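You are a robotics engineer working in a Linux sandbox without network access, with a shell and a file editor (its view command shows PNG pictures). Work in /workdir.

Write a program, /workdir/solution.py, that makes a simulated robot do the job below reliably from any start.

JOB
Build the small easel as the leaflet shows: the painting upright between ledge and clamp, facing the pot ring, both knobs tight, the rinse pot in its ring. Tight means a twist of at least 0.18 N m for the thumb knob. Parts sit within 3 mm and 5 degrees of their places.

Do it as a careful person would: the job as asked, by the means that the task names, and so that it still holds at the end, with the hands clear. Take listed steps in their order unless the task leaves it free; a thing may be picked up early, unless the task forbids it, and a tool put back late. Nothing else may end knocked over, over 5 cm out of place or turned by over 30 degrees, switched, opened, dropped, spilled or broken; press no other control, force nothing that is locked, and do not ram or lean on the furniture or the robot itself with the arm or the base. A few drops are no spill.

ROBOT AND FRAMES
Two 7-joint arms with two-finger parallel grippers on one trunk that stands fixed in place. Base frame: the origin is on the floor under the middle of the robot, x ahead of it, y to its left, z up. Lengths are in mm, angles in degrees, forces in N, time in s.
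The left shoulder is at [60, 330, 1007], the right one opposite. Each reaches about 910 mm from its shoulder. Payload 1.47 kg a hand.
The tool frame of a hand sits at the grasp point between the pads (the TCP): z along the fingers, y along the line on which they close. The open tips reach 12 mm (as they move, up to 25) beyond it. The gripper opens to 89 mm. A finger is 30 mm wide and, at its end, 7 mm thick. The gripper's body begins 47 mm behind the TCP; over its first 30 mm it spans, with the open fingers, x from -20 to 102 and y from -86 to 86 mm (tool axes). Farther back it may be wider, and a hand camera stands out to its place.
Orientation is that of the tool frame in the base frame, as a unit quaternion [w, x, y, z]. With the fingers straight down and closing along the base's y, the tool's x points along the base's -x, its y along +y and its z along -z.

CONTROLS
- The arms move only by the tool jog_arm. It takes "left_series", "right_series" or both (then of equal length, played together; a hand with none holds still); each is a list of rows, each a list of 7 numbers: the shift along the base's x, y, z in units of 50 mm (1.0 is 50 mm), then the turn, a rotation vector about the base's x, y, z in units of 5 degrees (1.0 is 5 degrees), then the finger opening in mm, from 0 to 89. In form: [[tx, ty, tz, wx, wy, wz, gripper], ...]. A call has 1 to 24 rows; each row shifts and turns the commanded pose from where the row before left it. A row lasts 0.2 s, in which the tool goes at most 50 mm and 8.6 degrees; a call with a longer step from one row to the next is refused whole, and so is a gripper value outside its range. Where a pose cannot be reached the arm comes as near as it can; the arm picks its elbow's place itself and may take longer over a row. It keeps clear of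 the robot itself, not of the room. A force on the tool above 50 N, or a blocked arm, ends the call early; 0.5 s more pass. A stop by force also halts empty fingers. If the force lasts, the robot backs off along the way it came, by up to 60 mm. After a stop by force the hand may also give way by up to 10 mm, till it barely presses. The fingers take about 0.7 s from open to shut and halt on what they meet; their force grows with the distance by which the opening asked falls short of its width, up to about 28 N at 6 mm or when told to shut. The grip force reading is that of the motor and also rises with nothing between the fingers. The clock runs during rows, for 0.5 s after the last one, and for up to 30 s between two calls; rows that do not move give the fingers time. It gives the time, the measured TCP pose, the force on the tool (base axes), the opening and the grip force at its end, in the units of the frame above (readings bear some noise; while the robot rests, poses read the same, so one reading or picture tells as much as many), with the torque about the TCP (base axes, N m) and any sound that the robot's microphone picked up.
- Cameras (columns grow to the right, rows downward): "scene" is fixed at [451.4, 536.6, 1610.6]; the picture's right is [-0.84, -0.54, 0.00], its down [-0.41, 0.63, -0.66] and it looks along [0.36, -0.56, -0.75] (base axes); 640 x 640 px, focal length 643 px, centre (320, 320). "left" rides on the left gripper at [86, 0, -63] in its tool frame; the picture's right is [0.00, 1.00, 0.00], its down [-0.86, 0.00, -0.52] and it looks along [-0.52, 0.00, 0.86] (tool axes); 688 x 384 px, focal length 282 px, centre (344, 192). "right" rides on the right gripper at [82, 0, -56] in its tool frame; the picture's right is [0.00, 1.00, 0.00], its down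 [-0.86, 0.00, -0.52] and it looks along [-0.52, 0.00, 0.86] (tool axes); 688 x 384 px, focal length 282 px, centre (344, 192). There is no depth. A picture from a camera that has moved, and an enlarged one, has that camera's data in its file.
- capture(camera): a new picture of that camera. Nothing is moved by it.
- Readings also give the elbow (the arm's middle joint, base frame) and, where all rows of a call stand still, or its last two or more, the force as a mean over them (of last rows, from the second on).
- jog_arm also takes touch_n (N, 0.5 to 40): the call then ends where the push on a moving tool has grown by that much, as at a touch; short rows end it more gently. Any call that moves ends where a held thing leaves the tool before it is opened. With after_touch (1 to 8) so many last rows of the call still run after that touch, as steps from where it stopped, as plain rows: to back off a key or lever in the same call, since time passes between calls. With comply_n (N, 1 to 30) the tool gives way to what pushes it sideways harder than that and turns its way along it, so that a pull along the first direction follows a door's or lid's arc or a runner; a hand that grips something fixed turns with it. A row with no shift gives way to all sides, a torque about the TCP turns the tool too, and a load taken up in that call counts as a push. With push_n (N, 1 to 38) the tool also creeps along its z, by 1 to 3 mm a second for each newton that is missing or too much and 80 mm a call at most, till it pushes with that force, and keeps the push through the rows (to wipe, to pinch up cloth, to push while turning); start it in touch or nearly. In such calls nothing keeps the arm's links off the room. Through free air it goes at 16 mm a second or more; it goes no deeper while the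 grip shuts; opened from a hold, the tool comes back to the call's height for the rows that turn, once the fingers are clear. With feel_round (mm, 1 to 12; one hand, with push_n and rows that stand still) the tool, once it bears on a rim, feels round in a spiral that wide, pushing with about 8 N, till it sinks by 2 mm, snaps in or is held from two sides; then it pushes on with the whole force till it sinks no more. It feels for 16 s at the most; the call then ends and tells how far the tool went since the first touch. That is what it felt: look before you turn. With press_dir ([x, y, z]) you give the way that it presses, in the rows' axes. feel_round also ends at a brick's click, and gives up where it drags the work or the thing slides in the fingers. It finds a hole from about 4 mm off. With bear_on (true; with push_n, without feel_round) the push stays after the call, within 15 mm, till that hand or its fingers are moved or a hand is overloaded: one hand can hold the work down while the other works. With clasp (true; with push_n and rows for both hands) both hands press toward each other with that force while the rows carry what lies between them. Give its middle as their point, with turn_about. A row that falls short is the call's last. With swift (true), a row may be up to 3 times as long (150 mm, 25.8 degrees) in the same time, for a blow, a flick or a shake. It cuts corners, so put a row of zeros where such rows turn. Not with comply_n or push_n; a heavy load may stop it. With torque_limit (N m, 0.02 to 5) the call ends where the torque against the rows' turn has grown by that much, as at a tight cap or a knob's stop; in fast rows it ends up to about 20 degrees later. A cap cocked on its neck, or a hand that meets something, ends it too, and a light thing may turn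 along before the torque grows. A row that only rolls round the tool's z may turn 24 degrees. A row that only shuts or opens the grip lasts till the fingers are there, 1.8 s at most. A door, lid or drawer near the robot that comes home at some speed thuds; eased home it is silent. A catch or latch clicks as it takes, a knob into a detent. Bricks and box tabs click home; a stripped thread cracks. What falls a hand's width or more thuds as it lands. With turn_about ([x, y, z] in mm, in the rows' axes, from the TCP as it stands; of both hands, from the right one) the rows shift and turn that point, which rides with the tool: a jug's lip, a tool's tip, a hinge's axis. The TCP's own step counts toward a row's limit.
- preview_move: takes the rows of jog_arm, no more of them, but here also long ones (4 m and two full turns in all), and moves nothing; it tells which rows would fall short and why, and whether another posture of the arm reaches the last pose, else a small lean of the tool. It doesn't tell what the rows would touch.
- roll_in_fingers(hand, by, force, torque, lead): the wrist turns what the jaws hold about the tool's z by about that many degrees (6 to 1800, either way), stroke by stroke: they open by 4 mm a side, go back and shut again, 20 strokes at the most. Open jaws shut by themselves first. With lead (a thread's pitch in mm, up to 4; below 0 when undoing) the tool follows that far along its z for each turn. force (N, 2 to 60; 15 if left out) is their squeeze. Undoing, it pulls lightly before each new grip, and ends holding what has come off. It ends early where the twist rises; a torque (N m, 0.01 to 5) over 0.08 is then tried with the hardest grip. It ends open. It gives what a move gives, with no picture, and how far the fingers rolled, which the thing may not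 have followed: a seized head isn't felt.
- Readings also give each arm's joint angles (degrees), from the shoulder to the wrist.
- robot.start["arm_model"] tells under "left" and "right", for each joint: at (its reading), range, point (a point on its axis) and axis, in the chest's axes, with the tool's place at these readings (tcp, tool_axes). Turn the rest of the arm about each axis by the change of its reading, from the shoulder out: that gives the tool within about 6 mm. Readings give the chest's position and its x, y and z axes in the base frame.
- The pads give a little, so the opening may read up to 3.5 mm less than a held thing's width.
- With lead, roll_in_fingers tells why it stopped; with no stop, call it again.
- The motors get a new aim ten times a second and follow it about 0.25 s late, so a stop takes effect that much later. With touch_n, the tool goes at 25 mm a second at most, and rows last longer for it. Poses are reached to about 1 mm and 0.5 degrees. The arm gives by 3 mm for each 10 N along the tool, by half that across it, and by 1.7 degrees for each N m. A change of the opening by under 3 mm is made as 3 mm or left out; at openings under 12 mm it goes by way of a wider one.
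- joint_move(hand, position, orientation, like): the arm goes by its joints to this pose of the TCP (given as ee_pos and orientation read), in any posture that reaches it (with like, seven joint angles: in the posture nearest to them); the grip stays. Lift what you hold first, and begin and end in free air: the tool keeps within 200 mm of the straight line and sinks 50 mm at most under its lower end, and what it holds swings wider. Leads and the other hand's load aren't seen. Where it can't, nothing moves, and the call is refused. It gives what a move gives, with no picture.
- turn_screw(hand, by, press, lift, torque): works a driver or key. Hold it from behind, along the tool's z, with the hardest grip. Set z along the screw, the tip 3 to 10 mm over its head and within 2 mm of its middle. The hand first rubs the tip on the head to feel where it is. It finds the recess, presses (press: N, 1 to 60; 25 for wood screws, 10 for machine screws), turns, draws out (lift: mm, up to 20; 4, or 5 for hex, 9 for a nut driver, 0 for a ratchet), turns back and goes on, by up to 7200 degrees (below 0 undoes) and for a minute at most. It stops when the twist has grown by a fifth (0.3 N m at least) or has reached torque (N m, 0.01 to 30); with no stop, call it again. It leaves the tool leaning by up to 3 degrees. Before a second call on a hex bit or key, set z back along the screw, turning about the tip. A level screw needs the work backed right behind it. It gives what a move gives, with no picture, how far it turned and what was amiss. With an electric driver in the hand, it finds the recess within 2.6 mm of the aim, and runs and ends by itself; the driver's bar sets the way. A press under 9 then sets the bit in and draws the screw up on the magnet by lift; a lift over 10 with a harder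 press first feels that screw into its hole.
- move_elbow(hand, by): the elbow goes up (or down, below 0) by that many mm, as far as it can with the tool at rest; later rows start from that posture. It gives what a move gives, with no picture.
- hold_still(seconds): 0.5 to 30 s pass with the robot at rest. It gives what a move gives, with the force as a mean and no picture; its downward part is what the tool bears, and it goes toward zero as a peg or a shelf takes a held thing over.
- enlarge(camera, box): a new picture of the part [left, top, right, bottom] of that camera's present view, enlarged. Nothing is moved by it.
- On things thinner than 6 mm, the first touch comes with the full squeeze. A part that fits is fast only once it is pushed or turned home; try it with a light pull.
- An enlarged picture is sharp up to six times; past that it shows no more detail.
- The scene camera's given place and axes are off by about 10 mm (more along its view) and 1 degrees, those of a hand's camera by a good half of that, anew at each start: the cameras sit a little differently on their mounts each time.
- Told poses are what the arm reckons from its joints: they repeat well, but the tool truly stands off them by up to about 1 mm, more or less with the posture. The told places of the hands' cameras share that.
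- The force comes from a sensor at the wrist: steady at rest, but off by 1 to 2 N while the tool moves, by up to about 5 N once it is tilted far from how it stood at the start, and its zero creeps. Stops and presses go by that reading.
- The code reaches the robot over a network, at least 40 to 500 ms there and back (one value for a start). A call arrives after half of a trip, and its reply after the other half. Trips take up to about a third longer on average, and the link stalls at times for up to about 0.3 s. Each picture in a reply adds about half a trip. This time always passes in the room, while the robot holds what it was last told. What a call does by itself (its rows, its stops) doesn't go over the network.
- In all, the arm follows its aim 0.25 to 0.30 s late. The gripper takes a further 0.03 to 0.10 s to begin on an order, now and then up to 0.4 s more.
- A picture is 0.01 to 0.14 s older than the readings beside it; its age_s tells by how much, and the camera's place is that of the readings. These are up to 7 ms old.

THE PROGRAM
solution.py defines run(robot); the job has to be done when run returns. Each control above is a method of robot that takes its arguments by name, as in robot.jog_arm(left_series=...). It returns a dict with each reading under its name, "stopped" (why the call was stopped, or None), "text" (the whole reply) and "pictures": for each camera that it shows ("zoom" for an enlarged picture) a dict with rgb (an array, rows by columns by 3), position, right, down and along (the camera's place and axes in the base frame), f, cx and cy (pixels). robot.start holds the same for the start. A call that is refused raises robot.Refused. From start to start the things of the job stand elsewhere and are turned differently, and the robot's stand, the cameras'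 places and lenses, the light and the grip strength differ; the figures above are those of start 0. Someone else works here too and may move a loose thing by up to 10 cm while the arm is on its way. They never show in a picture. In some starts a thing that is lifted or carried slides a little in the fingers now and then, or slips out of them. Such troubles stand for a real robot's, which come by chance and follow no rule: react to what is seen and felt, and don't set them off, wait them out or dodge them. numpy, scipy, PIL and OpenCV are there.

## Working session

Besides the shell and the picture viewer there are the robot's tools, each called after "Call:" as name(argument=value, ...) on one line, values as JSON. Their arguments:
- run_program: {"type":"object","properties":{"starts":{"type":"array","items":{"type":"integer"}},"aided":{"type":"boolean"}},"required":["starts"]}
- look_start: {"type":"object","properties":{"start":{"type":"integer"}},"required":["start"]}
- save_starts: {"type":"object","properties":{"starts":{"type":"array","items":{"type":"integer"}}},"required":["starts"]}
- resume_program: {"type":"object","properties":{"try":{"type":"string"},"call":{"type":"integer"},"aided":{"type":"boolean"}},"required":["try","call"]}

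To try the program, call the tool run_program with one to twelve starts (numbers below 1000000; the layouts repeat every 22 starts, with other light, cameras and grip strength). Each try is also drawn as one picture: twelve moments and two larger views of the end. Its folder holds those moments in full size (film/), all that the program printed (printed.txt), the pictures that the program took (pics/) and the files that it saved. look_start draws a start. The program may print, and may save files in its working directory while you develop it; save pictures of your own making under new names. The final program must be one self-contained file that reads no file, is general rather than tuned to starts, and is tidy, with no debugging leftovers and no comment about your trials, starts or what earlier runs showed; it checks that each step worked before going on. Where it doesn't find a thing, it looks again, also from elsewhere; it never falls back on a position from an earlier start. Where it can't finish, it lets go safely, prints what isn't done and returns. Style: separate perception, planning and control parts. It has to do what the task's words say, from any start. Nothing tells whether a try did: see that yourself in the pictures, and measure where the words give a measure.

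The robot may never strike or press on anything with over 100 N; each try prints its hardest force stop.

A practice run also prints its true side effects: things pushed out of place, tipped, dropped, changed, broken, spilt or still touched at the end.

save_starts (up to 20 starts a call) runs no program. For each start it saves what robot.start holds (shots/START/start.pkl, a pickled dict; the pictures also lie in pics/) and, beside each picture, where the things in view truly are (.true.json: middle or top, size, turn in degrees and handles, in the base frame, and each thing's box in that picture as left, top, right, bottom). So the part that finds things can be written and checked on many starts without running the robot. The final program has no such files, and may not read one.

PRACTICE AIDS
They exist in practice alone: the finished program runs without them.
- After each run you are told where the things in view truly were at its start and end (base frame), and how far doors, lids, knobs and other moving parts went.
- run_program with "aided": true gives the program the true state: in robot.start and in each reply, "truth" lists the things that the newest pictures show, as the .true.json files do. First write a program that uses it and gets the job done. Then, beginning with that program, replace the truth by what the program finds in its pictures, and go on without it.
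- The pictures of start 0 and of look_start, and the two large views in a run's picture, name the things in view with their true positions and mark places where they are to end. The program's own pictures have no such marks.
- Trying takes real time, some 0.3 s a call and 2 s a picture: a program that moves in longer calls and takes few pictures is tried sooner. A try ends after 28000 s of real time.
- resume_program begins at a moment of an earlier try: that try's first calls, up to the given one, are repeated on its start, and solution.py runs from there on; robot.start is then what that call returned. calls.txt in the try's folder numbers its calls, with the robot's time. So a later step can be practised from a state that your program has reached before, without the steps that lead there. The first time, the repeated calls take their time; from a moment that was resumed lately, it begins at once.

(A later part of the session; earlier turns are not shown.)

```bash
cd /workdir/dev; cat src/50_control.py src/60_eyes.py
```

```text
# ======================================================================================
# Control
# ======================================================================================
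REST = np.array([-10, -20, 0, 125, 0, 50, 0.])      # a posture above and short of the table
PARKED = np.array([-30, -10, 0, 140, 60, 70, 0.])   # one low at the side, facing the work


class Refusal(Trouble):
    """The robot would not take an order."""


def tool_pose(reply, hand):
    w, x, y, z = reply[hand + "_orientation"]
    return pose(reply[hand + "_ee_pos"], Rotation.from_quat([x, y, z, w]).as_matrix())


class Control:
    """Sends orders to the robot and keeps the world's arms up to date."""

    def __init__(self, robot):
        self.robot, start = robot, robot.start
        self.world = World({
            hand: Arm(hand, start["arm_model"][hand], start["chest position"],
                      inv(tool_pose(start, hand)) @ camera_pose(start["pictures"][hand]))
            for hand in HANDS})
        self.planner = Planner(self.world)
        self.asked_gap = dict.fromkeys(HANDS, FULL_GAP)
        self.note(start)

    def note(self, reply):
        for hand, arm in self.world.arms.items():
            if hand + "_ee_pos" in reply:
                arm.T, arm.q = tool_pose(reply, hand), np.array(reply[hand + "_joint angles"])
                arm.gap = float(np.clip(reply[hand + "_finger_gap"], 0, FULL_GAP))
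                arm.force = np.array(reply[hand + "_wrist_force"])
                if arm.held:
                    arm.held.T = arm.T @ arm.in_hand

    def call(self, name, **arguments):
        try:
            reply = getattr(self.robot, name)(**arguments)
        except self.robot.Refused as refusal:
            raise Refusal(f"{name} refused: {refusal}") from None
        self.note(reply)
        for arm in self.world.arms.values():
            if arm.lost_hold():
                raise Trouble(f"the {arm.held.kind} slipped out of the {arm.name} hand")
        return reply

    def go(self, arm, goal, room=None):
        """Moves an arm through free air to a posture; the other arm makes way where it must.

        `room` is balls that cover what the arm needs there.
        """
        other = self.world.arms[OTHER[arm.name]]
        if room is None:
            room = np.vstack([arm.link_balls(goal), carried(arm.forward(goal)[0], arm.load_balls())])
        if gap_between(other.balls(), room) < 25:
            self.travel(other, REST)
        if not (self.travel(arm, goal) or self.travel(other, REST) and self.travel(arm, goal)):
            raise Trouble(f"no free way for the {arm.name} arm")

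    def travel(self, arm, goal):
        """Follows a free way to a posture; tells whether there was one."""
        for _ in range(4):
            way = [] if np.abs(goal - arm.q).max() < 1 else self.planner.way(arm, goal)
            if way is None:
                break
            if all(self.swing(arm, q) for q in way):
                return True
            if max(apart(arm.T, arm.forward(goal)[0])) < 3 and np.abs(goal - arm.q).max() < 30:
                return True     # the robot chose a posture of its own, close to the one asked
            if self.planner.barred(arm, goal):
                break
        return False

    def swing(self, arm, q):
        """Moves straight in the joints, by halves if it is refused; tells whether the arm got there."""
        T = arm.forward(q)[0]
        x, y, z, w = Rotation.from_matrix(T[:3, :3]).as_quat()
        try:
            reply = self.call("joint_move", hand=arm.name, position=T[:3, 3].tolist(),
                              orientation=[w, x, y, z], like=q.tolist())
        except Refusal:
            if np.abs(q - arm.q).max() > 30:
                return self.swing(arm, (arm.q + q) / 2) and self.swing(arm, q)
            self.planner.bar(arm, q)
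            return False
        if reply["stopped"]:
            raise Trouble(f"the {arm.name} arm was stopped: {reply['stopped']}")
        return np.abs(arm.q - q).max() < 15

    def rows(self, arm, rows, **options):
        """Plays rows of (shift, turn, opening); tells why they were cut short, if they were."""
        for k in range(0, len(rows), 24):
            series = (np.array(rows[k:k + 24]) / [50, 50, 50, 5, 5, 5, 1]).tolist()
            reply = self.call("jog_arm", **{arm.name + "_series": series}, **options)
            if reply["stopped"]:
                return reply["stopped"]
        return None

    def glide(self, arm, *poses, pace=20., gap=None, **options):
        """Moves the tool along straight lines through the poses, `pace` mm to a row."""
        if gap is not None:
            self.asked_gap[arm.name] = float(np.clip(gap, 0, FULL_GAP))
        rows = []
        for A, B in zip((arm.T,) + poses, poses):
            step = step_between(A, B)
            n = int(max(norm(step[:3]) / pace, norm(step[3:]) / min(pace / 2, 7))) + 1
            rows += [np.r_[step / n, self.asked_gap[arm.name]]] * n
        return self.rows(arm, rows, **options)

    def grip(self, arm, gap):
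        self.asked_gap[arm.name] = float(np.clip(gap, 0, FULL_GAP))
        self.rows(arm, [np.r_[np.zeros(6), self.asked_gap[arm.name]]])

    def close_on(self, arm, thing, grasp):
        """Shuts the fingers on a part; they centre and square it. Tells whether they hold it."""
        off = step_between(np.eye(4), inv(thing.T @ grasp.T) @ arm.T) * [1, 0, 1, 0, 1, 0]
        self.grip(arm, 0)
        if not -(9 if thing.kind == "painting" else 3.5) < arm.gap - grasp.width < 3:
            return False
        arm.held, arm.held_gap, arm.in_hand = thing, arm.gap, inv(grasp.T @ twist(off))
        thing.T, thing.place = arm.T @ arm.in_hand, None
        return True

    def release(self, arm, gap):
        arm.held = None
        self.grip(arm, gap)


# ======================================================================================
# Looking: takes the pictures and keeps the world's things where they show them
# ======================================================================================
TABLE_AREA = (490, -640), (1000, 480)
# How far the parts that do not keep to their seats may shift and turn, in their own axes.
PLAY = dict(mast=(0, 0, 0, .3, .3, 1), painting=(2.5, 1.5, 0, 1.5, 0, 1), clamp=(.7, .7, .2, 5, 0, 1))


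class Eyes:
    """Knows from where to look, and what to make of the views."""

    def __init__(self, control):
        self.control, self.world, self.planner = control, control.world, control.planner
        self.first_pictures = control.robot.start["pictures"]
        self.used = {hand: [] for hand in HANDS}    # camera poses that were looked from
        self.base_lost = False

    def whole(self, camera, picture=None):
        picture = picture or self.control.call("capture", camera=camera)["pictures"][camera]
        view = View(picture, camera, self.world)
        colour = view.measure_table()
        if colour is not None:
            view.table_colour = self.world.table_colours[camera] = colour
        return view

    def close_up(self, camera, point, size):
        """An enlarged view round a point, about `size` mm high."""
        picture, arm = self.first_pictures[camera], self.world.arms.get(camera)
        C = arm.T @ arm.lens if arm else camera_pose(picture) @ self.world.lens_errors[camera]
        local, full = apply(inv(C), point), np.array(np.shape(picture["rgb"])[1::-1])
        share = size * picture["f"] / max(local[2], 1) / full[1]
        if share > .9:
            return self.whole(camera)
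        half = full / 2 * max(share, 1 / 6)
        middle = np.clip(local[:2] / local[2] * picture["f"] + full / 2, half, full - half)
        corners = np.r_[middle - half, middle + half].round().astype(int).tolist()
        reply = self.control.call("enlarge", camera=camera, box=corners)
        return View(reply["pictures"]["zoom"], camera, self.world)

    def move_to_see(self, hand, points, distances, elevations, without=()):
        """Brings a hand's camera where it sees the points from a new side; tells whether it could."""
        arm, target = self.world.arms[hand], points.mean(0)
        boxes, balls = self.world.solids(without), self.world.arms[OTHER[hand]].balls()
        steepness = np.sin(np.radians(np.median(elevations)))

        def worth(C):
            novelty = min([apart(C, E)[1] + apart(C, E)[0] / 8 for E in self.used[hand][-4:]] + [60])
            return (novelty / 20 - 4 * abs(unit(C[:3, 3] - target)[2] - steepness)
                    - 4 * hidden(points, C[:3, 3], boxes, balls).mean())
        q = self.planner.lookout(arm, target, worth, distances, balls + [0, 0, 0, 20], elevations)
        if q is None or not self.control.travel(arm, q):
            return False
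        self.used[hand].append(arm.T @ arm.lens)
        return True

    def look_down(self, hand, spot, distances):
        """Views of a spot on the table: one, or none."""
        points = grid(np.subtract(spot, 60), np.add(spot, 61), 30, TABLE_Z + 10)
        return [self.whole(hand)] if self.move_to_see(hand, points, distances, (45, 60, 75)) else []

    def look_about(self, point):
        """Views of the table under a point, from both hands and from the scene camera."""
        spot = np.clip(point[:2], np.add(TABLE_AREA[0], 60), (820, 330))
        views = [view for hand in HANDS for view in self.look_down(hand, spot, (330, 420, 520))]
        return views + [self.close_up("scene", np.r_[spot, TABLE_Z], 500)]

    def look_at(self, things, poses):
        """Views of parts on the easel that may have any of the poses."""
        points = np.vstack([apply(T, some(thing.shape.balls[:, :3], 8)) for thing, T in zip(things, poses)])
        middle, span = points.mean(0), max(norm(np.ptp(points, axis=0)) * 1.2, 160)
        views = [self.close_up(hand, middle, span) for hand in HANDS
                 if self.move_to_see(hand, points, (320, 390), (20, 35, 50), things)]
        return views + [self.close_up("scene", middle, span + 200)]

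    def look_round(self):
        """Views of the table's middle and views of its two halves."""
        middle, halves, scene = [], [], self.whole("scene")
        spots = dict(left=[(680, 230), (620, 180)], right=[(740, -400), (660, -380)])
        halves += self.look_down("right", spots["right"][0], (380, 440))
        for hand, spot in (("left", spots["left"][0]), ("right", spots["right"][1])):
            for distance in (300, 370, 330):
                middle += self.look_down(hand, (690, -100), (distance,))
            halves += self.look_down(hand, spot, (380, 440))
        halves += self.look_down("left", spots["left"][1], (380, 440))
        return middle, [scene] + halves

    def survey(self):
        """Finds how the cameras sit and where everything lies."""
        world = self.world
        at_start = [self.whole(camera, picture) for camera, picture in self.first_pictures.items()]
        for arm in world.arms.values():
            self.control.grip(arm, 15)
        for _ in range(3):
            middle, views = self.look_round()
            base = calibrate(world, [view for view in middle + views[:1] if view.table_colour is not None])
            if base:
                break
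        else:
            raise Trouble("the base is not to be seen")
        for view in at_start + views:
            view.first = view.told @ world.lens_errors[view.camera]
        world.things, base.place = [base], 0
        world.table_edge = find_table_edge([view for view in at_start + views + middle
                                            if view.table_colour is not None])
        views += middle[::3]
        world.things += search(views, ["leaflet"], grid((780, -100), (1200, 400), 16), world.things)
        self.add_missing(views, grid(*TABLE_AREA))
        parts = [thing for thing in world.things if thing.kind not in ("leaflet", "stand")]
        fit_lenses(world, list({id(view): view for view in views + middle}.values()),
                   [on_table(thing, 3, 3) for thing in parts], (2, 1.5, 1, 1))
        self.find_missing()
        world.unseen = []

    def add_missing(self, views, spots, rests=USUAL_WAY):
        """Searches the views for the parts that are not yet found."""
        spots = onto_plates(spots, self.world.things)
        for kinds in self.world.missing():
            for thing in search(views, kinds, spots, self.world.things, rests):
                self.world.things.append(thing)
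                if thing.kind == "painting" and not self.world.all("stand"):
                    self.world.things.append(Thing("stand", thing.T @ shift(z=-STAND_FOOT)))

    def find_missing(self, near=None):
        """Looks again, from new sides, for the parts that are not found: first near a given point."""
        if near is not None and self.world.missing():
            spots = grid(np.maximum(near[:2] - 200, TABLE_AREA[0]), np.maximum(near[:2], TABLE_AREA[0]) + 200)
            self.add_missing(self.look_about(near), spots, ANY_WAY)
        for x in (620, 780):
            if self.world.missing():
                views = []
                for hand, y in (("left", 260), ("right", -420), ("left", 20), ("right", -200)):
                    views += self.look_down(hand, (x, y), (380, 460))
                views.append(self.whole("scene"))
                self.add_missing(views, grid(*TABLE_AREA), ANY_WAY)

    def relocate(self, thing, views, radius):
        """Sets a standing thing to its best match within the radius; tells whether there is one."""
        along = self.world.going_with(thing)
        known = [] if thing.kind == "base" else self.world.standing(without=along)
        built = thing.kind == "base" and len(along) > 1
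        whole = as_one(thing, along, [view.T[:3, 3] for view in views]) if built else thing
        middle, k = whole.middle, whole.shape.rest_like(thing.T)
        spots = onto_plates(grid(middle - radius, middle + radius + 1, 6 if radius < 60 else 9), known)
        options = [judge(views, on_table(whole, 4, 4), self.world.solids(without=along))]
        options += finds(views, thing.kind, spots, known, slice(k, k + 1), 3, whole.shape, .7 if built else .3)
        best = max(options, key=lambda find: find.weight + .03 * (find is options[0]))
        if best.quality < FOUND:
            return False
        T = min((best.thing.T @ S for S in thing.shape.same), key=lambda T: apart(T, thing.T)[1])
        if thing.shape.round:
            T = frame(T[:3, 3], thing.T[:3, 1], T[:3, 2])
        change = T @ inv(thing.T)
        for other in along:
            other.T = change @ other.T
        return True

    def find_base(self, views):
        """Follows the base to where the views show it; if they do not, it counts as lost."""
        self.base_lost = not any(self.relocate(self.world.one("base"), views, radius)
                                 for radius in (30, 130, 260))
        if self.base_lost:
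            raise Trouble("the base is not where it was")

    def refresh(self, views, without=()):
        """Checks that the things in view still stand where they did, and follows those that do not."""
        for thing in self.world.standing(without):
            if thing.kind == "base" or not (thing.mounted or thing.kind in ("stand", "leaflet")):
                find = judge(views, on_table(thing, 3, 3), self.world.solids(without=[thing]))
                if find.share > .35 and find.quality < .3:
                    self.relocate(thing, views, 130)

    def before_pick(self, arm, thing):
        """Finds exactly where the part under a hand lies."""
        views = [self.whole(arm.name), self.whole("scene")]
        self.refresh(views, without=[thing])
        if thing.kind == "base":
            self.find_base(views)
        elif not (self.relocate(thing, views, 30) or self.relocate(thing, views, 130)):
            self.world.things.remove(thing)
            raise Trouble(f"the {thing.kind} is not where it was")
        if thing.kind == "mast":
            self.find_stud(thing, views[:1])

    def find_stud(self, mast, views):
        """Turns the belief about a mast round if the views show the stud at its other end."""
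        views = views + [self.close_up("scene", apply(mast.T, Z * z), 120) for z in (0, MAST_WOOD)]
        shares = []
        for T in (mast.T, mast.T @ END_FOR_END):
            model = Model(Thing("mast", T), (Freedom(.7, .7, 1, 0, 0, 0), T))
            model.shape = STUD
            fit(views, [model], self.world.solids(), (1.5, 1))
            shares.append((model.support * model.seen + .4 * 15) / (model.seen + 15))
        if shares[1] > shares[0] + .12:
            mast.T = mast.T @ END_FOR_END

    def between_fingers(self, arm, thing):
        """Whether a part is still there now that the hand has come down on it."""
        model = on_table(thing, 2, 2)
        fit([self.whole(arm.name)], [model], self.world.solids(without=[thing]), (2, 1.2))
        return model.support > .3 or model.seen < 15

    def views_of(self, point, size, arm):
        """Views of a point by the easel: from the working arm, the other arm and the scene camera."""
        base = self.world.one("base")
        span = norm(point - base.middle) + 260
        return [self.whole(arm.name), self.close_up(OTHER[arm.name], point, size),
                self.close_up("scene", (point + base.middle) / 2, span)]

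    def easel_models(self):
        """Models of the mounted parts; they slide together, lean together, and each has its play."""
        base = self.world.one("base")
        slide = Freedom(3, 3, .8, .1, .1, 1), pose(base.middle)
        lean = Freedom(0, 0, 0, .3, .3, .5), base.T @ MAST_FRAME
        models = [Model(base, slide)]
        for thing in self.world.things:
            if thing.mounted and thing is not base:
                pivot = Z * 17 if thing.kind == "mast" else thing.shape.middle
                play = Freedom(*PLAY.get(thing.kind, (.9, .9, .5, 1, 1, 1.5))), thing.T @ pose(pivot)
                on_masts = thing.kind not in ("pot", "spacer", "ledge")
                models.append(Model(thing, play, *[lean] * on_masts, slide))
        return models

    def fit_easel(self, views, extra=()):
        """Fits the easel, and further models, to the views; gives the models with the base first."""
        screens = self.world.solids(without=[thing for thing in self.world.things if thing.mounted]
                                    + [model.thing for model in extra])
        for _ in range(2):
            for view in views[1:]:
                view.links = [(Freedom(.6, .6, .6, .06, .06, .06), view.first)]
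            base, *parts = self.easel_models()
            fit(views, [base, *parts, *extra], screens)
            for model in parts:
                if model.thing.kind not in PLAY:
                    del model.links[0]
            if base.support > .45 or base.seen < 40:
                return [base, *parts, *extra]
            self.find_base(views)
        raise Trouble("the easel is not seen well")

    def after_slide(self, thing, shape, views, F, sizes):
        """The pose that best suits a part which may have slid and turned about the frame F."""
        screens = self.world.solids(without=[thing])
        samples = [some(shape.edges[in_sight(view, shape, thing.T, screens)], 160) for view in views]
        poses, scores = climb(lambda poses, slack: edge_match(views, samples, poses, slack),
                              np.repeat(thing.T[None], 8, 0), F[:3, :3], apply(inv(thing.T), F[:3, 3]),
                              sizes, 5, 40)
        return poses[scores.argmax()]

    def before_placing(self, arm, point):
        """Finds exactly how a hand holds its part, and how the easel stands to it."""
        thing = arm.held
        shape = SQUEEZED_PAINTING if thing.kind == "painting" else thing.shape
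        views = self.views_of(point, 170 if shape.radius < 60 or thing.kind == "mast" else 260, arm)
        small = shape.radius < 30       # such a part shows little of itself between the fingers
        swivel = .3 if small else 3
        fits = []
        slid = self.after_slide(thing, shape, views, arm.T @ shift(z=15), (7, 0, 7, 0, 0 if small else 9, 0))
        for T in (thing.T, slid):
            model = Model(thing, (Freedom(3, .4, 3, min(swivel, .6), swivel, .6), arm.T))
            model.first, model.shape = T, shape
            fits.append(self.fit_easel(views, [model]))
        models = fits[1] if fits[1][-1].support > fits[0][-1].support + .03 else fits[0]
        for model in models[:-1]:
            model.thing.T = model.T
        if models[-1].support < (.25 if small else FOUND) and models[-1].seen > 25:
            raise Trouble(f"the {thing.kind} is not seen in the hand")
        thing.T = models[-1].T
        if thing.kind == "mast":
            self.find_stud(thing, views[:2])
        arm.in_hand = inv(arm.T) @ thing.T

    def examine(self, views, things):
        """Finds how the easel stands; gives those of the things that are in view and yet not seen."""
        for thing in things:
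            if thing.kind == "painting":
                thing.T = self.after_slide(thing, thing.shape, views, thing.T, (4, 0, 0, 0, 0, 0))
        models = self.fit_easel(views)
        for model in models:
            model.thing.T = model.T
        return [model.thing for model in models
                if model.thing in things and model.support < .35 and model.seen > 40]

    def after_placing(self, arm, thing):
        """Finds how a part that a hand has just left sits; tells whether it is seen there."""
        views = self.views_of(thing.middle, max(120, 2.4 * thing.shape.radius), arm)
        return not self.examine(views, [thing])

    def inspect(self, things):
        """Takes a good look at mounted parts; gives those that are not in their places."""
        return self.examine(self.look_at(things, [thing.T for thing in things]), things)

    def find_on_easel(self, kind, number):
        """Looks for a lost part in its seat, or caught on the way down to it."""
        seat = seat_for(self.world, kind, number)
        thing, screens = Thing(kind, seat.T), self.world.solids()
        poses = moved(seat.T, np.outer(np.arange(0, norm(seat.way[-1]) - 8, 4), seat.up))
        views = self.look_at([thing] * 2, poses[[0, -1]])
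        options = []
        for T in poses:
            play = Freedom(1.5, 1.5, 2, 4, 4, 2), pose(apply(T, thing.shape.middle))
            options.append(judge(views, Model(Thing(kind, T), play), screens))
        best = max(options, key=lambda find: find.quality)
        if best.quality > .55:
            thing.place = number
            if norm(best.thing.middle - thing.middle) > 5:
                thing.T = best.thing.T
            self.world.things.append(thing)
```

```bash
cd /workdir/dev; cat src/70_job.py
```

```text
# ======================================================================================
# The job
# ======================================================================================
STEPS = [("mast", 0), ("mast", 1), ("spacer", 0), ("spacer", 1), ("ledge", 0), ("painting", 0),
         ("clamp", 0), ("rail", 0), ("knob", 0), ("knob", 1), ("pot", 0)]
KNOB_TORQUE = .27       # N m
KNOB_TRAVEL = 1800      # a knob turns at least this far down its stud
HOME = 4.5              # a part that touches down within this height of its seat is in it
ATTEMPTS = 8


class Job:
    """Builds the easel step by step, checks each step, and tries again where one goes wrong."""

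    def __init__(self, robot):
        self.control = Control(robot)
        self.world, self.planner = self.control.world, self.control.planner
        self.eyes = Eyes(self.control)
        self.tight = set()      # the numbers of the knobs that are

    def pick(self, move):
        """Takes hold of a part on the table; gives the pose to lift it to."""
        arm, thing, control = move.arm, move.thing, self.control
        opening = move.hook or move.grasp.width + OPEN_TO_PICK
        control.go(arm, move.pick.postures[0], self.planner.route_balls(arm, move.pick))
        control.grip(arm, opening)
        planned = thing.T
        self.eyes.before_pick(arm, thing)
        if max(apart(planned @ move.grasp.T, thing.T @ move.grasp.T)) > 9:
            raise Trouble(f"the {thing.kind} lies elsewhere")
        above, *down, grasp, _, lifted = thing.T @ inv(planned) @ move.pick.poses
        descent = down[:3] if move.hook else [down[0], grasp]
        control.glide(arm, *descent, touch_n=8)
        there = apart(arm.T, descent[-1])[0] < 4 and self.eyes.between_fingers(arm, thing)
        if there and move.hook:
            control.glide(arm, *down[3:], grasp, pace=4)
            thing.T = grasp @ inv(move.grasp.T)
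        if not (there and control.close_on(arm, thing, move.grasp)):
            self.planner.missed.append(grasp)
            control.grip(arm, opening)
            if there and move.hook:     # lets the painting settle back with its stand
                control.glide(arm, *down[:1:-1], pace=4)
                thing.T = planned
            control.glide(arm, above, pace=8)
            raise Trouble(f"the {thing.kind} could not be gripped")
        return lifted

    def lower(self, arm, seat, touch=6., pace=20.):
        """Lowers a held part toward its seat till it touches; gives how high above it that is."""
        self.control.glide(arm, moved(seat.T @ inv(arm.in_hand), -8 * seat.up), pace=pace, touch_n=touch)
        middle = arm.held.shape.middle
        return (apply(arm.held.T, middle) - apply(seat.T, middle)) @ seat.up

    def withdraw(self, move):
        """Opens the hand and takes it away from a seat."""
        arm, opening = move.arm, OPEN_TO_PICK if move.seat.on_table else OPEN_TO_LEAVE
        self.control.release(arm, move.grasp.width + opening)
        self.control.glide(arm, moved(arm.T, move.place.out), pace=12)

    def put_down(self, move):
        """Sets a held part on the table."""
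        arm = move.arm
        self.control.go(arm, move.place.postures[0], self.planner.route_balls(arm, move.place))
        self.control.glide(arm, moved(move.seat.T @ inv(arm.in_hand), Z * 30), pace=10)
        self.lower(arm, move.seat)
        self.withdraw(move)
        move.thing.T = move.seat.T

    def empty_hand(self, arm):
        """Sets what a hand holds on a free part of the table."""
        move = self.planner.putting_down(arm)
        if not move:
            raise Trouble(f"no room to put the {arm.held.kind} down")
        self.put_down(move)

    def place_base(self):
        """Sets the base where both arms reach all along the masts; tells whether it is there."""
        base = self.world.one("base")
        carry = first_of(self.planner.direct_move(base, Seat(T), enough=30)
                         for T in self.planner.working_places(base)[:40:8])
        move = carry or self.planner.towing(base)
        if not move:
            raise Trouble("the base cannot be reached")
        lifted = self.pick(move)
        if carry:
            self.control.glide(move.arm, lifted, pace=8)
            self.put_down(move)
        else:
            self.control.glide(move.arm, move.place.poses[-3], pace=5)
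            self.withdraw(move)
        base.T, base.place = flat(base.T), 0
        self.eyes.find_base([self.eyes.whole(move.arm.name), self.eyes.whole("scene")])
        return carry and max(apart(base.T, move.seat.T)) < 12

    def line_up(self, arm, seat_now):
        """Brings a held part exactly over its seat, which may have shifted; gives that seat."""
        for _ in range(3):
            self.eyes.before_placing(arm, entry_of(arm.held, seat_now()))
            seat = seat_now()
            above = moved(seat.T @ inv(arm.in_hand), seat.way[0])
            change = max(apart(arm.T, above))
            if change > 25:
                raise Trouble(f"the {arm.held.kind} is far from where it should be")
            self.control.glide(arm, above, pace=6)
            if change < 3.5:
                break
        return seat

    def feel_for_stud(self, arm, seat):
        """Sets a knob on its stud here and there till the stud enters it; tells whether it did."""
        def height_at(spot):
            aim = Seat(seat.T @ shift(*spot), seat.way)
            self.control.glide(arm, moved(arm.T, seat.up * 4),
                               moved(aim.T @ inv(arm.in_hand), seat.way[-1]), pace=4)
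            return self.lower(arm, aim, touch=4, pace=1.5)
        on_tip = height_at(X * 3.5)
        spots = grid((-2.5, -2.5), (2.6, 2.6), .25, 0)
        chance = np.exp(-(spots ** 2).sum(1) / 2)
        for _ in range(12):
            if height_at(spots[chance.argmax()]) < on_tip - 1.5:
                return True
            landed = apply(inv(seat.T), arm.held.T[:3, 3]) * [1, 1, 0]
            chance *= 1 - .8 * np.exp(-(norm(spots - landed, axis=1) / .7) ** 4)
        return False

    def start_thread(self, arm, seat, unloaded):
        """Turns a knob onto its stud under a light push; tells, by a pull, whether the thread has caught.

        `unloaded` is the force reading with the knob in the air.
        """
        def screw(angle, **options):
            self.control.rows(arm, [np.r_[0, 0, 0, -angle / 24 * seat.up, 0]] * 24, **options,
                              turn_about=(arm.held.T[:3, 3] - arm.T[:3, 3]).tolist())
        screw(165, push_n=4)
        down, pulls = arm.T, [0]
        while len(pulls) < 7 and pulls[-1] < 4.5:       # the loose mast may come up with the knob
            self.control.rows(arm, [np.r_[1.2 * seat.up, 0, 0, 0, 0]])
            pulls.append((unloaded - arm.force) @ seat.up)
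        if np.mean(pulls[-2:]) < .7:
            screw(-195)
            return False
        self.control.glide(arm, moved(down, -2 * seat.up), pace=1.5, touch_n=6)
        return True

    def work_down(self, arm, seat, height):
        """Rocks and presses a part that binds on its way; drawing it back would lift its guide."""
        in_hand, middle = arm.in_hand, pose(apply(arm.in_hand, arm.held.shape.middle))
        for rock in (0, 3, -3, 6, -6):
            if height > HOME:
                arm.in_hand = middle @ turn(Y, rock) @ inv(middle) @ in_hand
                self.control.glide(arm, moved(seat.T @ inv(arm.in_hand), seat.up * height), pace=3)
                height = self.lower(arm, seat, 12)

    def insert(self, arm, seat_now):
        """Lines a held part up with its seat and lowers it home."""
        kind, control = arm.held.kind, self.control
        for attempt in range(4):
            seat = self.line_up(arm, seat_now)
            way = [moved(seat.T @ inv(arm.in_hand), v) for v in seat.way]
            control.glide(arm, way[-1], pace=6)
            if kind == "knob":
                unloaded = arm.force
                if self.feel_for_stud(arm, seat) and self.start_thread(arm, seat, unloaded):
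                    return None
            else:
                height, entered = self.lower(arm, seat), max(seat.guided, HOME)
                if height > entered and attempt > 1 and kind != "painting":
                    control.rows(arm, [np.zeros(7)] * 8, push_n=8, feel_round=4,
                                 press_dir=(-seat.up).tolist())
                    height = self.lower(arm, seat)
                if height <= entered:
                    return self.work_down(arm, seat, height)
            control.glide(arm, moved(arm.T, seat.up * 4), *way[::-1], pace=8)
        raise Trouble(f"the {kind} does not go into its place")

    def tighten(self, arm, travel):
        """Screws a knob down; tells whether the twist rose, and not before it had turned that far."""
        arm.held = None
        for _ in range(6):
            reply = self.control.call("roll_in_fingers", hand=arm.name, by=1080, lead=1, torque=KNOB_TORQUE)
            travel -= reply["fingers rolled"]
            if reply["stopped"] and ("twist" not in reply["stopped"] or travel <= 0):
                return "twist" in reply["stopped"]
        return False

    def press_down(self, arm, seat):
        """Presses on a knob with shut fingers, since screwing can draw its mast up a little."""
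        self.control.glide(arm, moved(arm.T, seat.up * 22), pace=10, gap=arm.gap)
        self.control.grip(arm, 0)
        self.control.glide(arm, moved(arm.T, -seat.up * 22), pace=2, touch_n=7)
        self.control.glide(arm, moved(arm.T, seat.up * 6), pace=6)

    def leave(self, move, number, travel=0):
        """Finishes a part that is down in its seat, lets go of it and looks how it sits."""
        arm, thing = move.arm, move.thing
        if thing.kind == "knob" and self.tighten(arm, travel):
            self.tight.add(number)
            self.press_down(arm, move.seat)
        self.withdraw(move)
        thing.T, thing.place = seat_for(self.world, thing.kind, number).T, number
        if not self.eyes.after_placing(arm, thing):
            self.world.things.remove(thing)
            raise Trouble(f"the {thing.kind} is not seen in its place")

    def bring(self, kind, number):
        """Brings a part into its seat, or nearer to that."""
        world, control = self.world, self.control
        seat, move = seat_for(world, kind, number), None
        for arm in world.arms.values():
            if arm.held:    # a painting is safer in the hand than on its edge
                move = self.planner.placing(arm, seat) if kind == "painting" else None
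                move or self.empty_hand(arm)
        loose = [thing for thing in world.all(kind) if not thing.mounted]
        if not loose:
            raise Trouble(f"no {kind} is to be seen")
        move = move or self.planner.next_move(loose, seat)
        arm = move.arm
        if not move.seat.on_table:
            lookout = self.planner.watching(move)
            control.go(world.arms[OTHER[arm.name]], REST if lookout is None else lookout)
        if move.pick:
            control.glide(arm, self.pick(move), pace=10)
        if move.seat.on_table:
            return self.put_down(move)
        control.go(arm, move.place.postures[0], self.planner.route_balls(arm, move.place))
        self.insert(arm, lambda: seat_for(world, kind, number).turned(inv(seat.T) @ move.seat.T))
        return self.leave(move, number, KNOB_TRAVEL)

    def adjust(self, thing):
        """Takes hold of a mounted part again and sets it right, if a hand can get at it."""
        number, control = thing.place, self.control
        move = self.planner.adjusting(thing, seat_for(self.world, thing.kind, number))
        if not move:
            return
        arm, lookout = move.arm, self.planner.watching(move)
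        control.go(self.world.arms[OTHER[arm.name]], REST if lookout is None else lookout)
        control.grip(arm, move.grasp.width + OPEN_TO_LEAVE)
        control.go(arm, move.pick.postures[-1], self.planner.route_balls(arm, move.pick))
        control.glide(arm, thing.T @ move.grasp.T, touch_n=8)
        if not control.close_on(arm, thing, move.grasp):
            self.withdraw(move)
            self.world.things.remove(thing)
            raise Trouble(f"the {thing.kind} could not be gripped again")
        if thing.kind != "knob":
            control.glide(arm, moved(arm.T, move.seat.way[0]), pace=3)
            control.glide(arm, moved(move.seat.T @ inv(arm.in_hand), move.seat.way[0]), pace=5, touch_n=10)
            self.lower(arm, move.seat)
        self.leave(move, number)

    def offset(self, thing):
        """How a mounted part's middle is shifted and turned from its seat, in the seat's axes."""
        seat, middle = seat_for(self.world, thing.kind, thing.place), pose(thing.shape.middle)
        return step_between(np.eye(4), inv(seat.T @ middle) @ thing.T @ middle)

    def is_home(self, thing):
        """Whether a mounted part is all the way down and, if it is a knob, tight."""
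        return self.offset(thing)[2] < HOME and (thing.kind != "knob" or thing.place in self.tight)

    def is_right(self, kind, number):
        """Whether a step's part sits as the job asks."""
        thing = self.world.seated(kind, number)
        if not (thing and self.is_home(thing)):
            return False
        off = self.offset(thing)
        return norm(off[:3]) < 3 and norm(off[3:5 if thing.shape.round else 6]) < 5

    def nudge(self, seat, spot, way, slants, beyond, touch):
        """Pushes gently with shut fingers; spot and way are given in a seat's axes."""
        control, way = self.control, seat.T[:3, :3] @ unit(way)
        found = self.planner.nudging(apply(seat.T, spot), way, slants)
        if found:
            arm, route = found
            before, on = route.poses
            control.grip(arm, 0)
            control.go(arm, route.postures[0], self.planner.route_balls(arm, route, 0))
            control.glide(arm, moved(on, -8 * way), pace=10)
            control.glide(arm, moved(on, beyond * way), pace=1, touch_n=touch)
            control.glide(arm, moved(arm.T, -4 * way), pace=1)
            control.glide(arm, before, pace=10)

    def square_up(self):
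        """Pushes the painting to the middle and back on the masts, and levels the clamp on it."""
        painting, clamp = self.world.seated("painting", 0), self.world.seated("clamp", 0)

        def faults():
            aside = self.offset(painting)[0]
            return np.sign(aside) * (abs(aside) > 1.7), clamp and abs(self.offset(clamp)[3]) > 3.2
        for attempt in range(4):
            if not (painting and any(faults())):
                break
            self.eyes.inspect([painting] + [clamp] * bool(clamp))
            (side, tipped), seat = faults(), seat_for(self.world, "painting", 0)
            if side and attempt < 2:
                self.nudge(seat, (side * 90, 0, 60), -side * X, (40, 55, 70), attempt * .7, 6)
            elif tipped and attempt < 3:
                self.nudge(seat, (0, -7, 100), Y, (25, 40, 55), 2.5, 2.5)
                self.nudge(seat_for(self.world, "clamp", 0), (0, -31.7, 20), Y - Z, (0,), 3, 4)
        return True

    def look_over(self):
        """Looks at the whole easel, and forgets the parts that are not in their places."""
        parts = [thing for thing in self.world.things if thing.mounted and thing.kind != "base"]
        for thing in self.eyes.inspect(parts):
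            self.world.things.remove(thing)
        return True

    def mount(self, kind, number):
        """Does one step of the leaflet, or a part of it; tells whether the next step can follow."""
        thing = self.world.seated(kind, number)
        if not thing:
            self.bring(kind, number)
        elif not self.is_home(thing):
            self.adjust(thing)
        thing = self.world.seated(kind, number)
        return thing and self.is_home(thing)

    def recover(self, kind=None, number=None):
        """After a trouble: gets the hands clear, and finds the parts that were lost."""
        near = None
        for arm in self.world.arms.values():
            thing = arm.held
            if arm.lost_hold():
                self.control.release(arm, arm.held_gap + OPEN_TO_LEAVE)
                if thing.kind == "base":
                    thing.T, thing.place, self.eyes.base_lost = flat(thing.T), 0, True
                else:
                    near = thing.middle
                    self.world.things.remove(thing)
            away = self.planner.escape(arm)
            if away is not None:
                self.control.glide(arm, moved(arm.T, away), touch_n=10)
            if arm.held and arm.held.kind == "base":
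                self.empty_hand(arm)
                thing.place = 0
        if self.eyes.base_lost:
            self.eyes.find_base(self.eyes.look_about(self.world.one("base").middle))
        if any(kind in kinds for kinds in self.world.missing()) and not self.world.seated(kind, number):
            self.tight.discard(number if kind == "knob" else None)
            self.eyes.find_on_easel(kind, number)
        self.eyes.find_missing(near)

    def persist(self, step, *arguments):
        """Repeats a step till it is done; tells whether it was."""
        troubled = False
        for _ in range(ATTEMPTS):
            try:
                if troubled:
                    self.recover(*arguments)
                troubled = False
                if step(*arguments):
                    return True
            except (Trouble, ValueError, LookupError) as trouble:
                print("Trouble:", trouble)
                troubled = True
        return False

    def build(self):
        """Does the steps in their order, then checks them all; gives those that are not done."""
        if not self.persist(self.place_base):
            return STEPS
        for k, step in enumerate(STEPS):
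            if not self.persist(self.mount, *step):
                return STEPS[k:]
            self.persist(self.square_up)
        self.persist(self.look_over)
        for step in STEPS:
            self.persist(self.mount, *step)
        self.persist(self.square_up)
        return [step for step in STEPS if not self.is_right(*step)]

    def clear_hands(self):
        """Sets down whatever the hands still hold and takes them away from the work."""
        for arm in self.world.arms.values():
            if arm.held:
                self.empty_hand(arm)
        for arm in self.world.arms.values():
            if not self.control.travel(arm, PARKED):
                self.control.go(arm, REST)
        return True

    def run(self):
        try:
            self.eyes.survey()
            left = self.build()
        except Trouble as trouble:
            print("Trouble:", trouble)
            left = STEPS
        clear = self.persist(self.clear_hands)
        if left or not clear:
            print("Not done:", ", ".join([kind for kind, _ in left] + ["hands clear"] * (not clear)))
        else:
            print("The easel is built.")


def run(robot):
    Job(robot).run()
```

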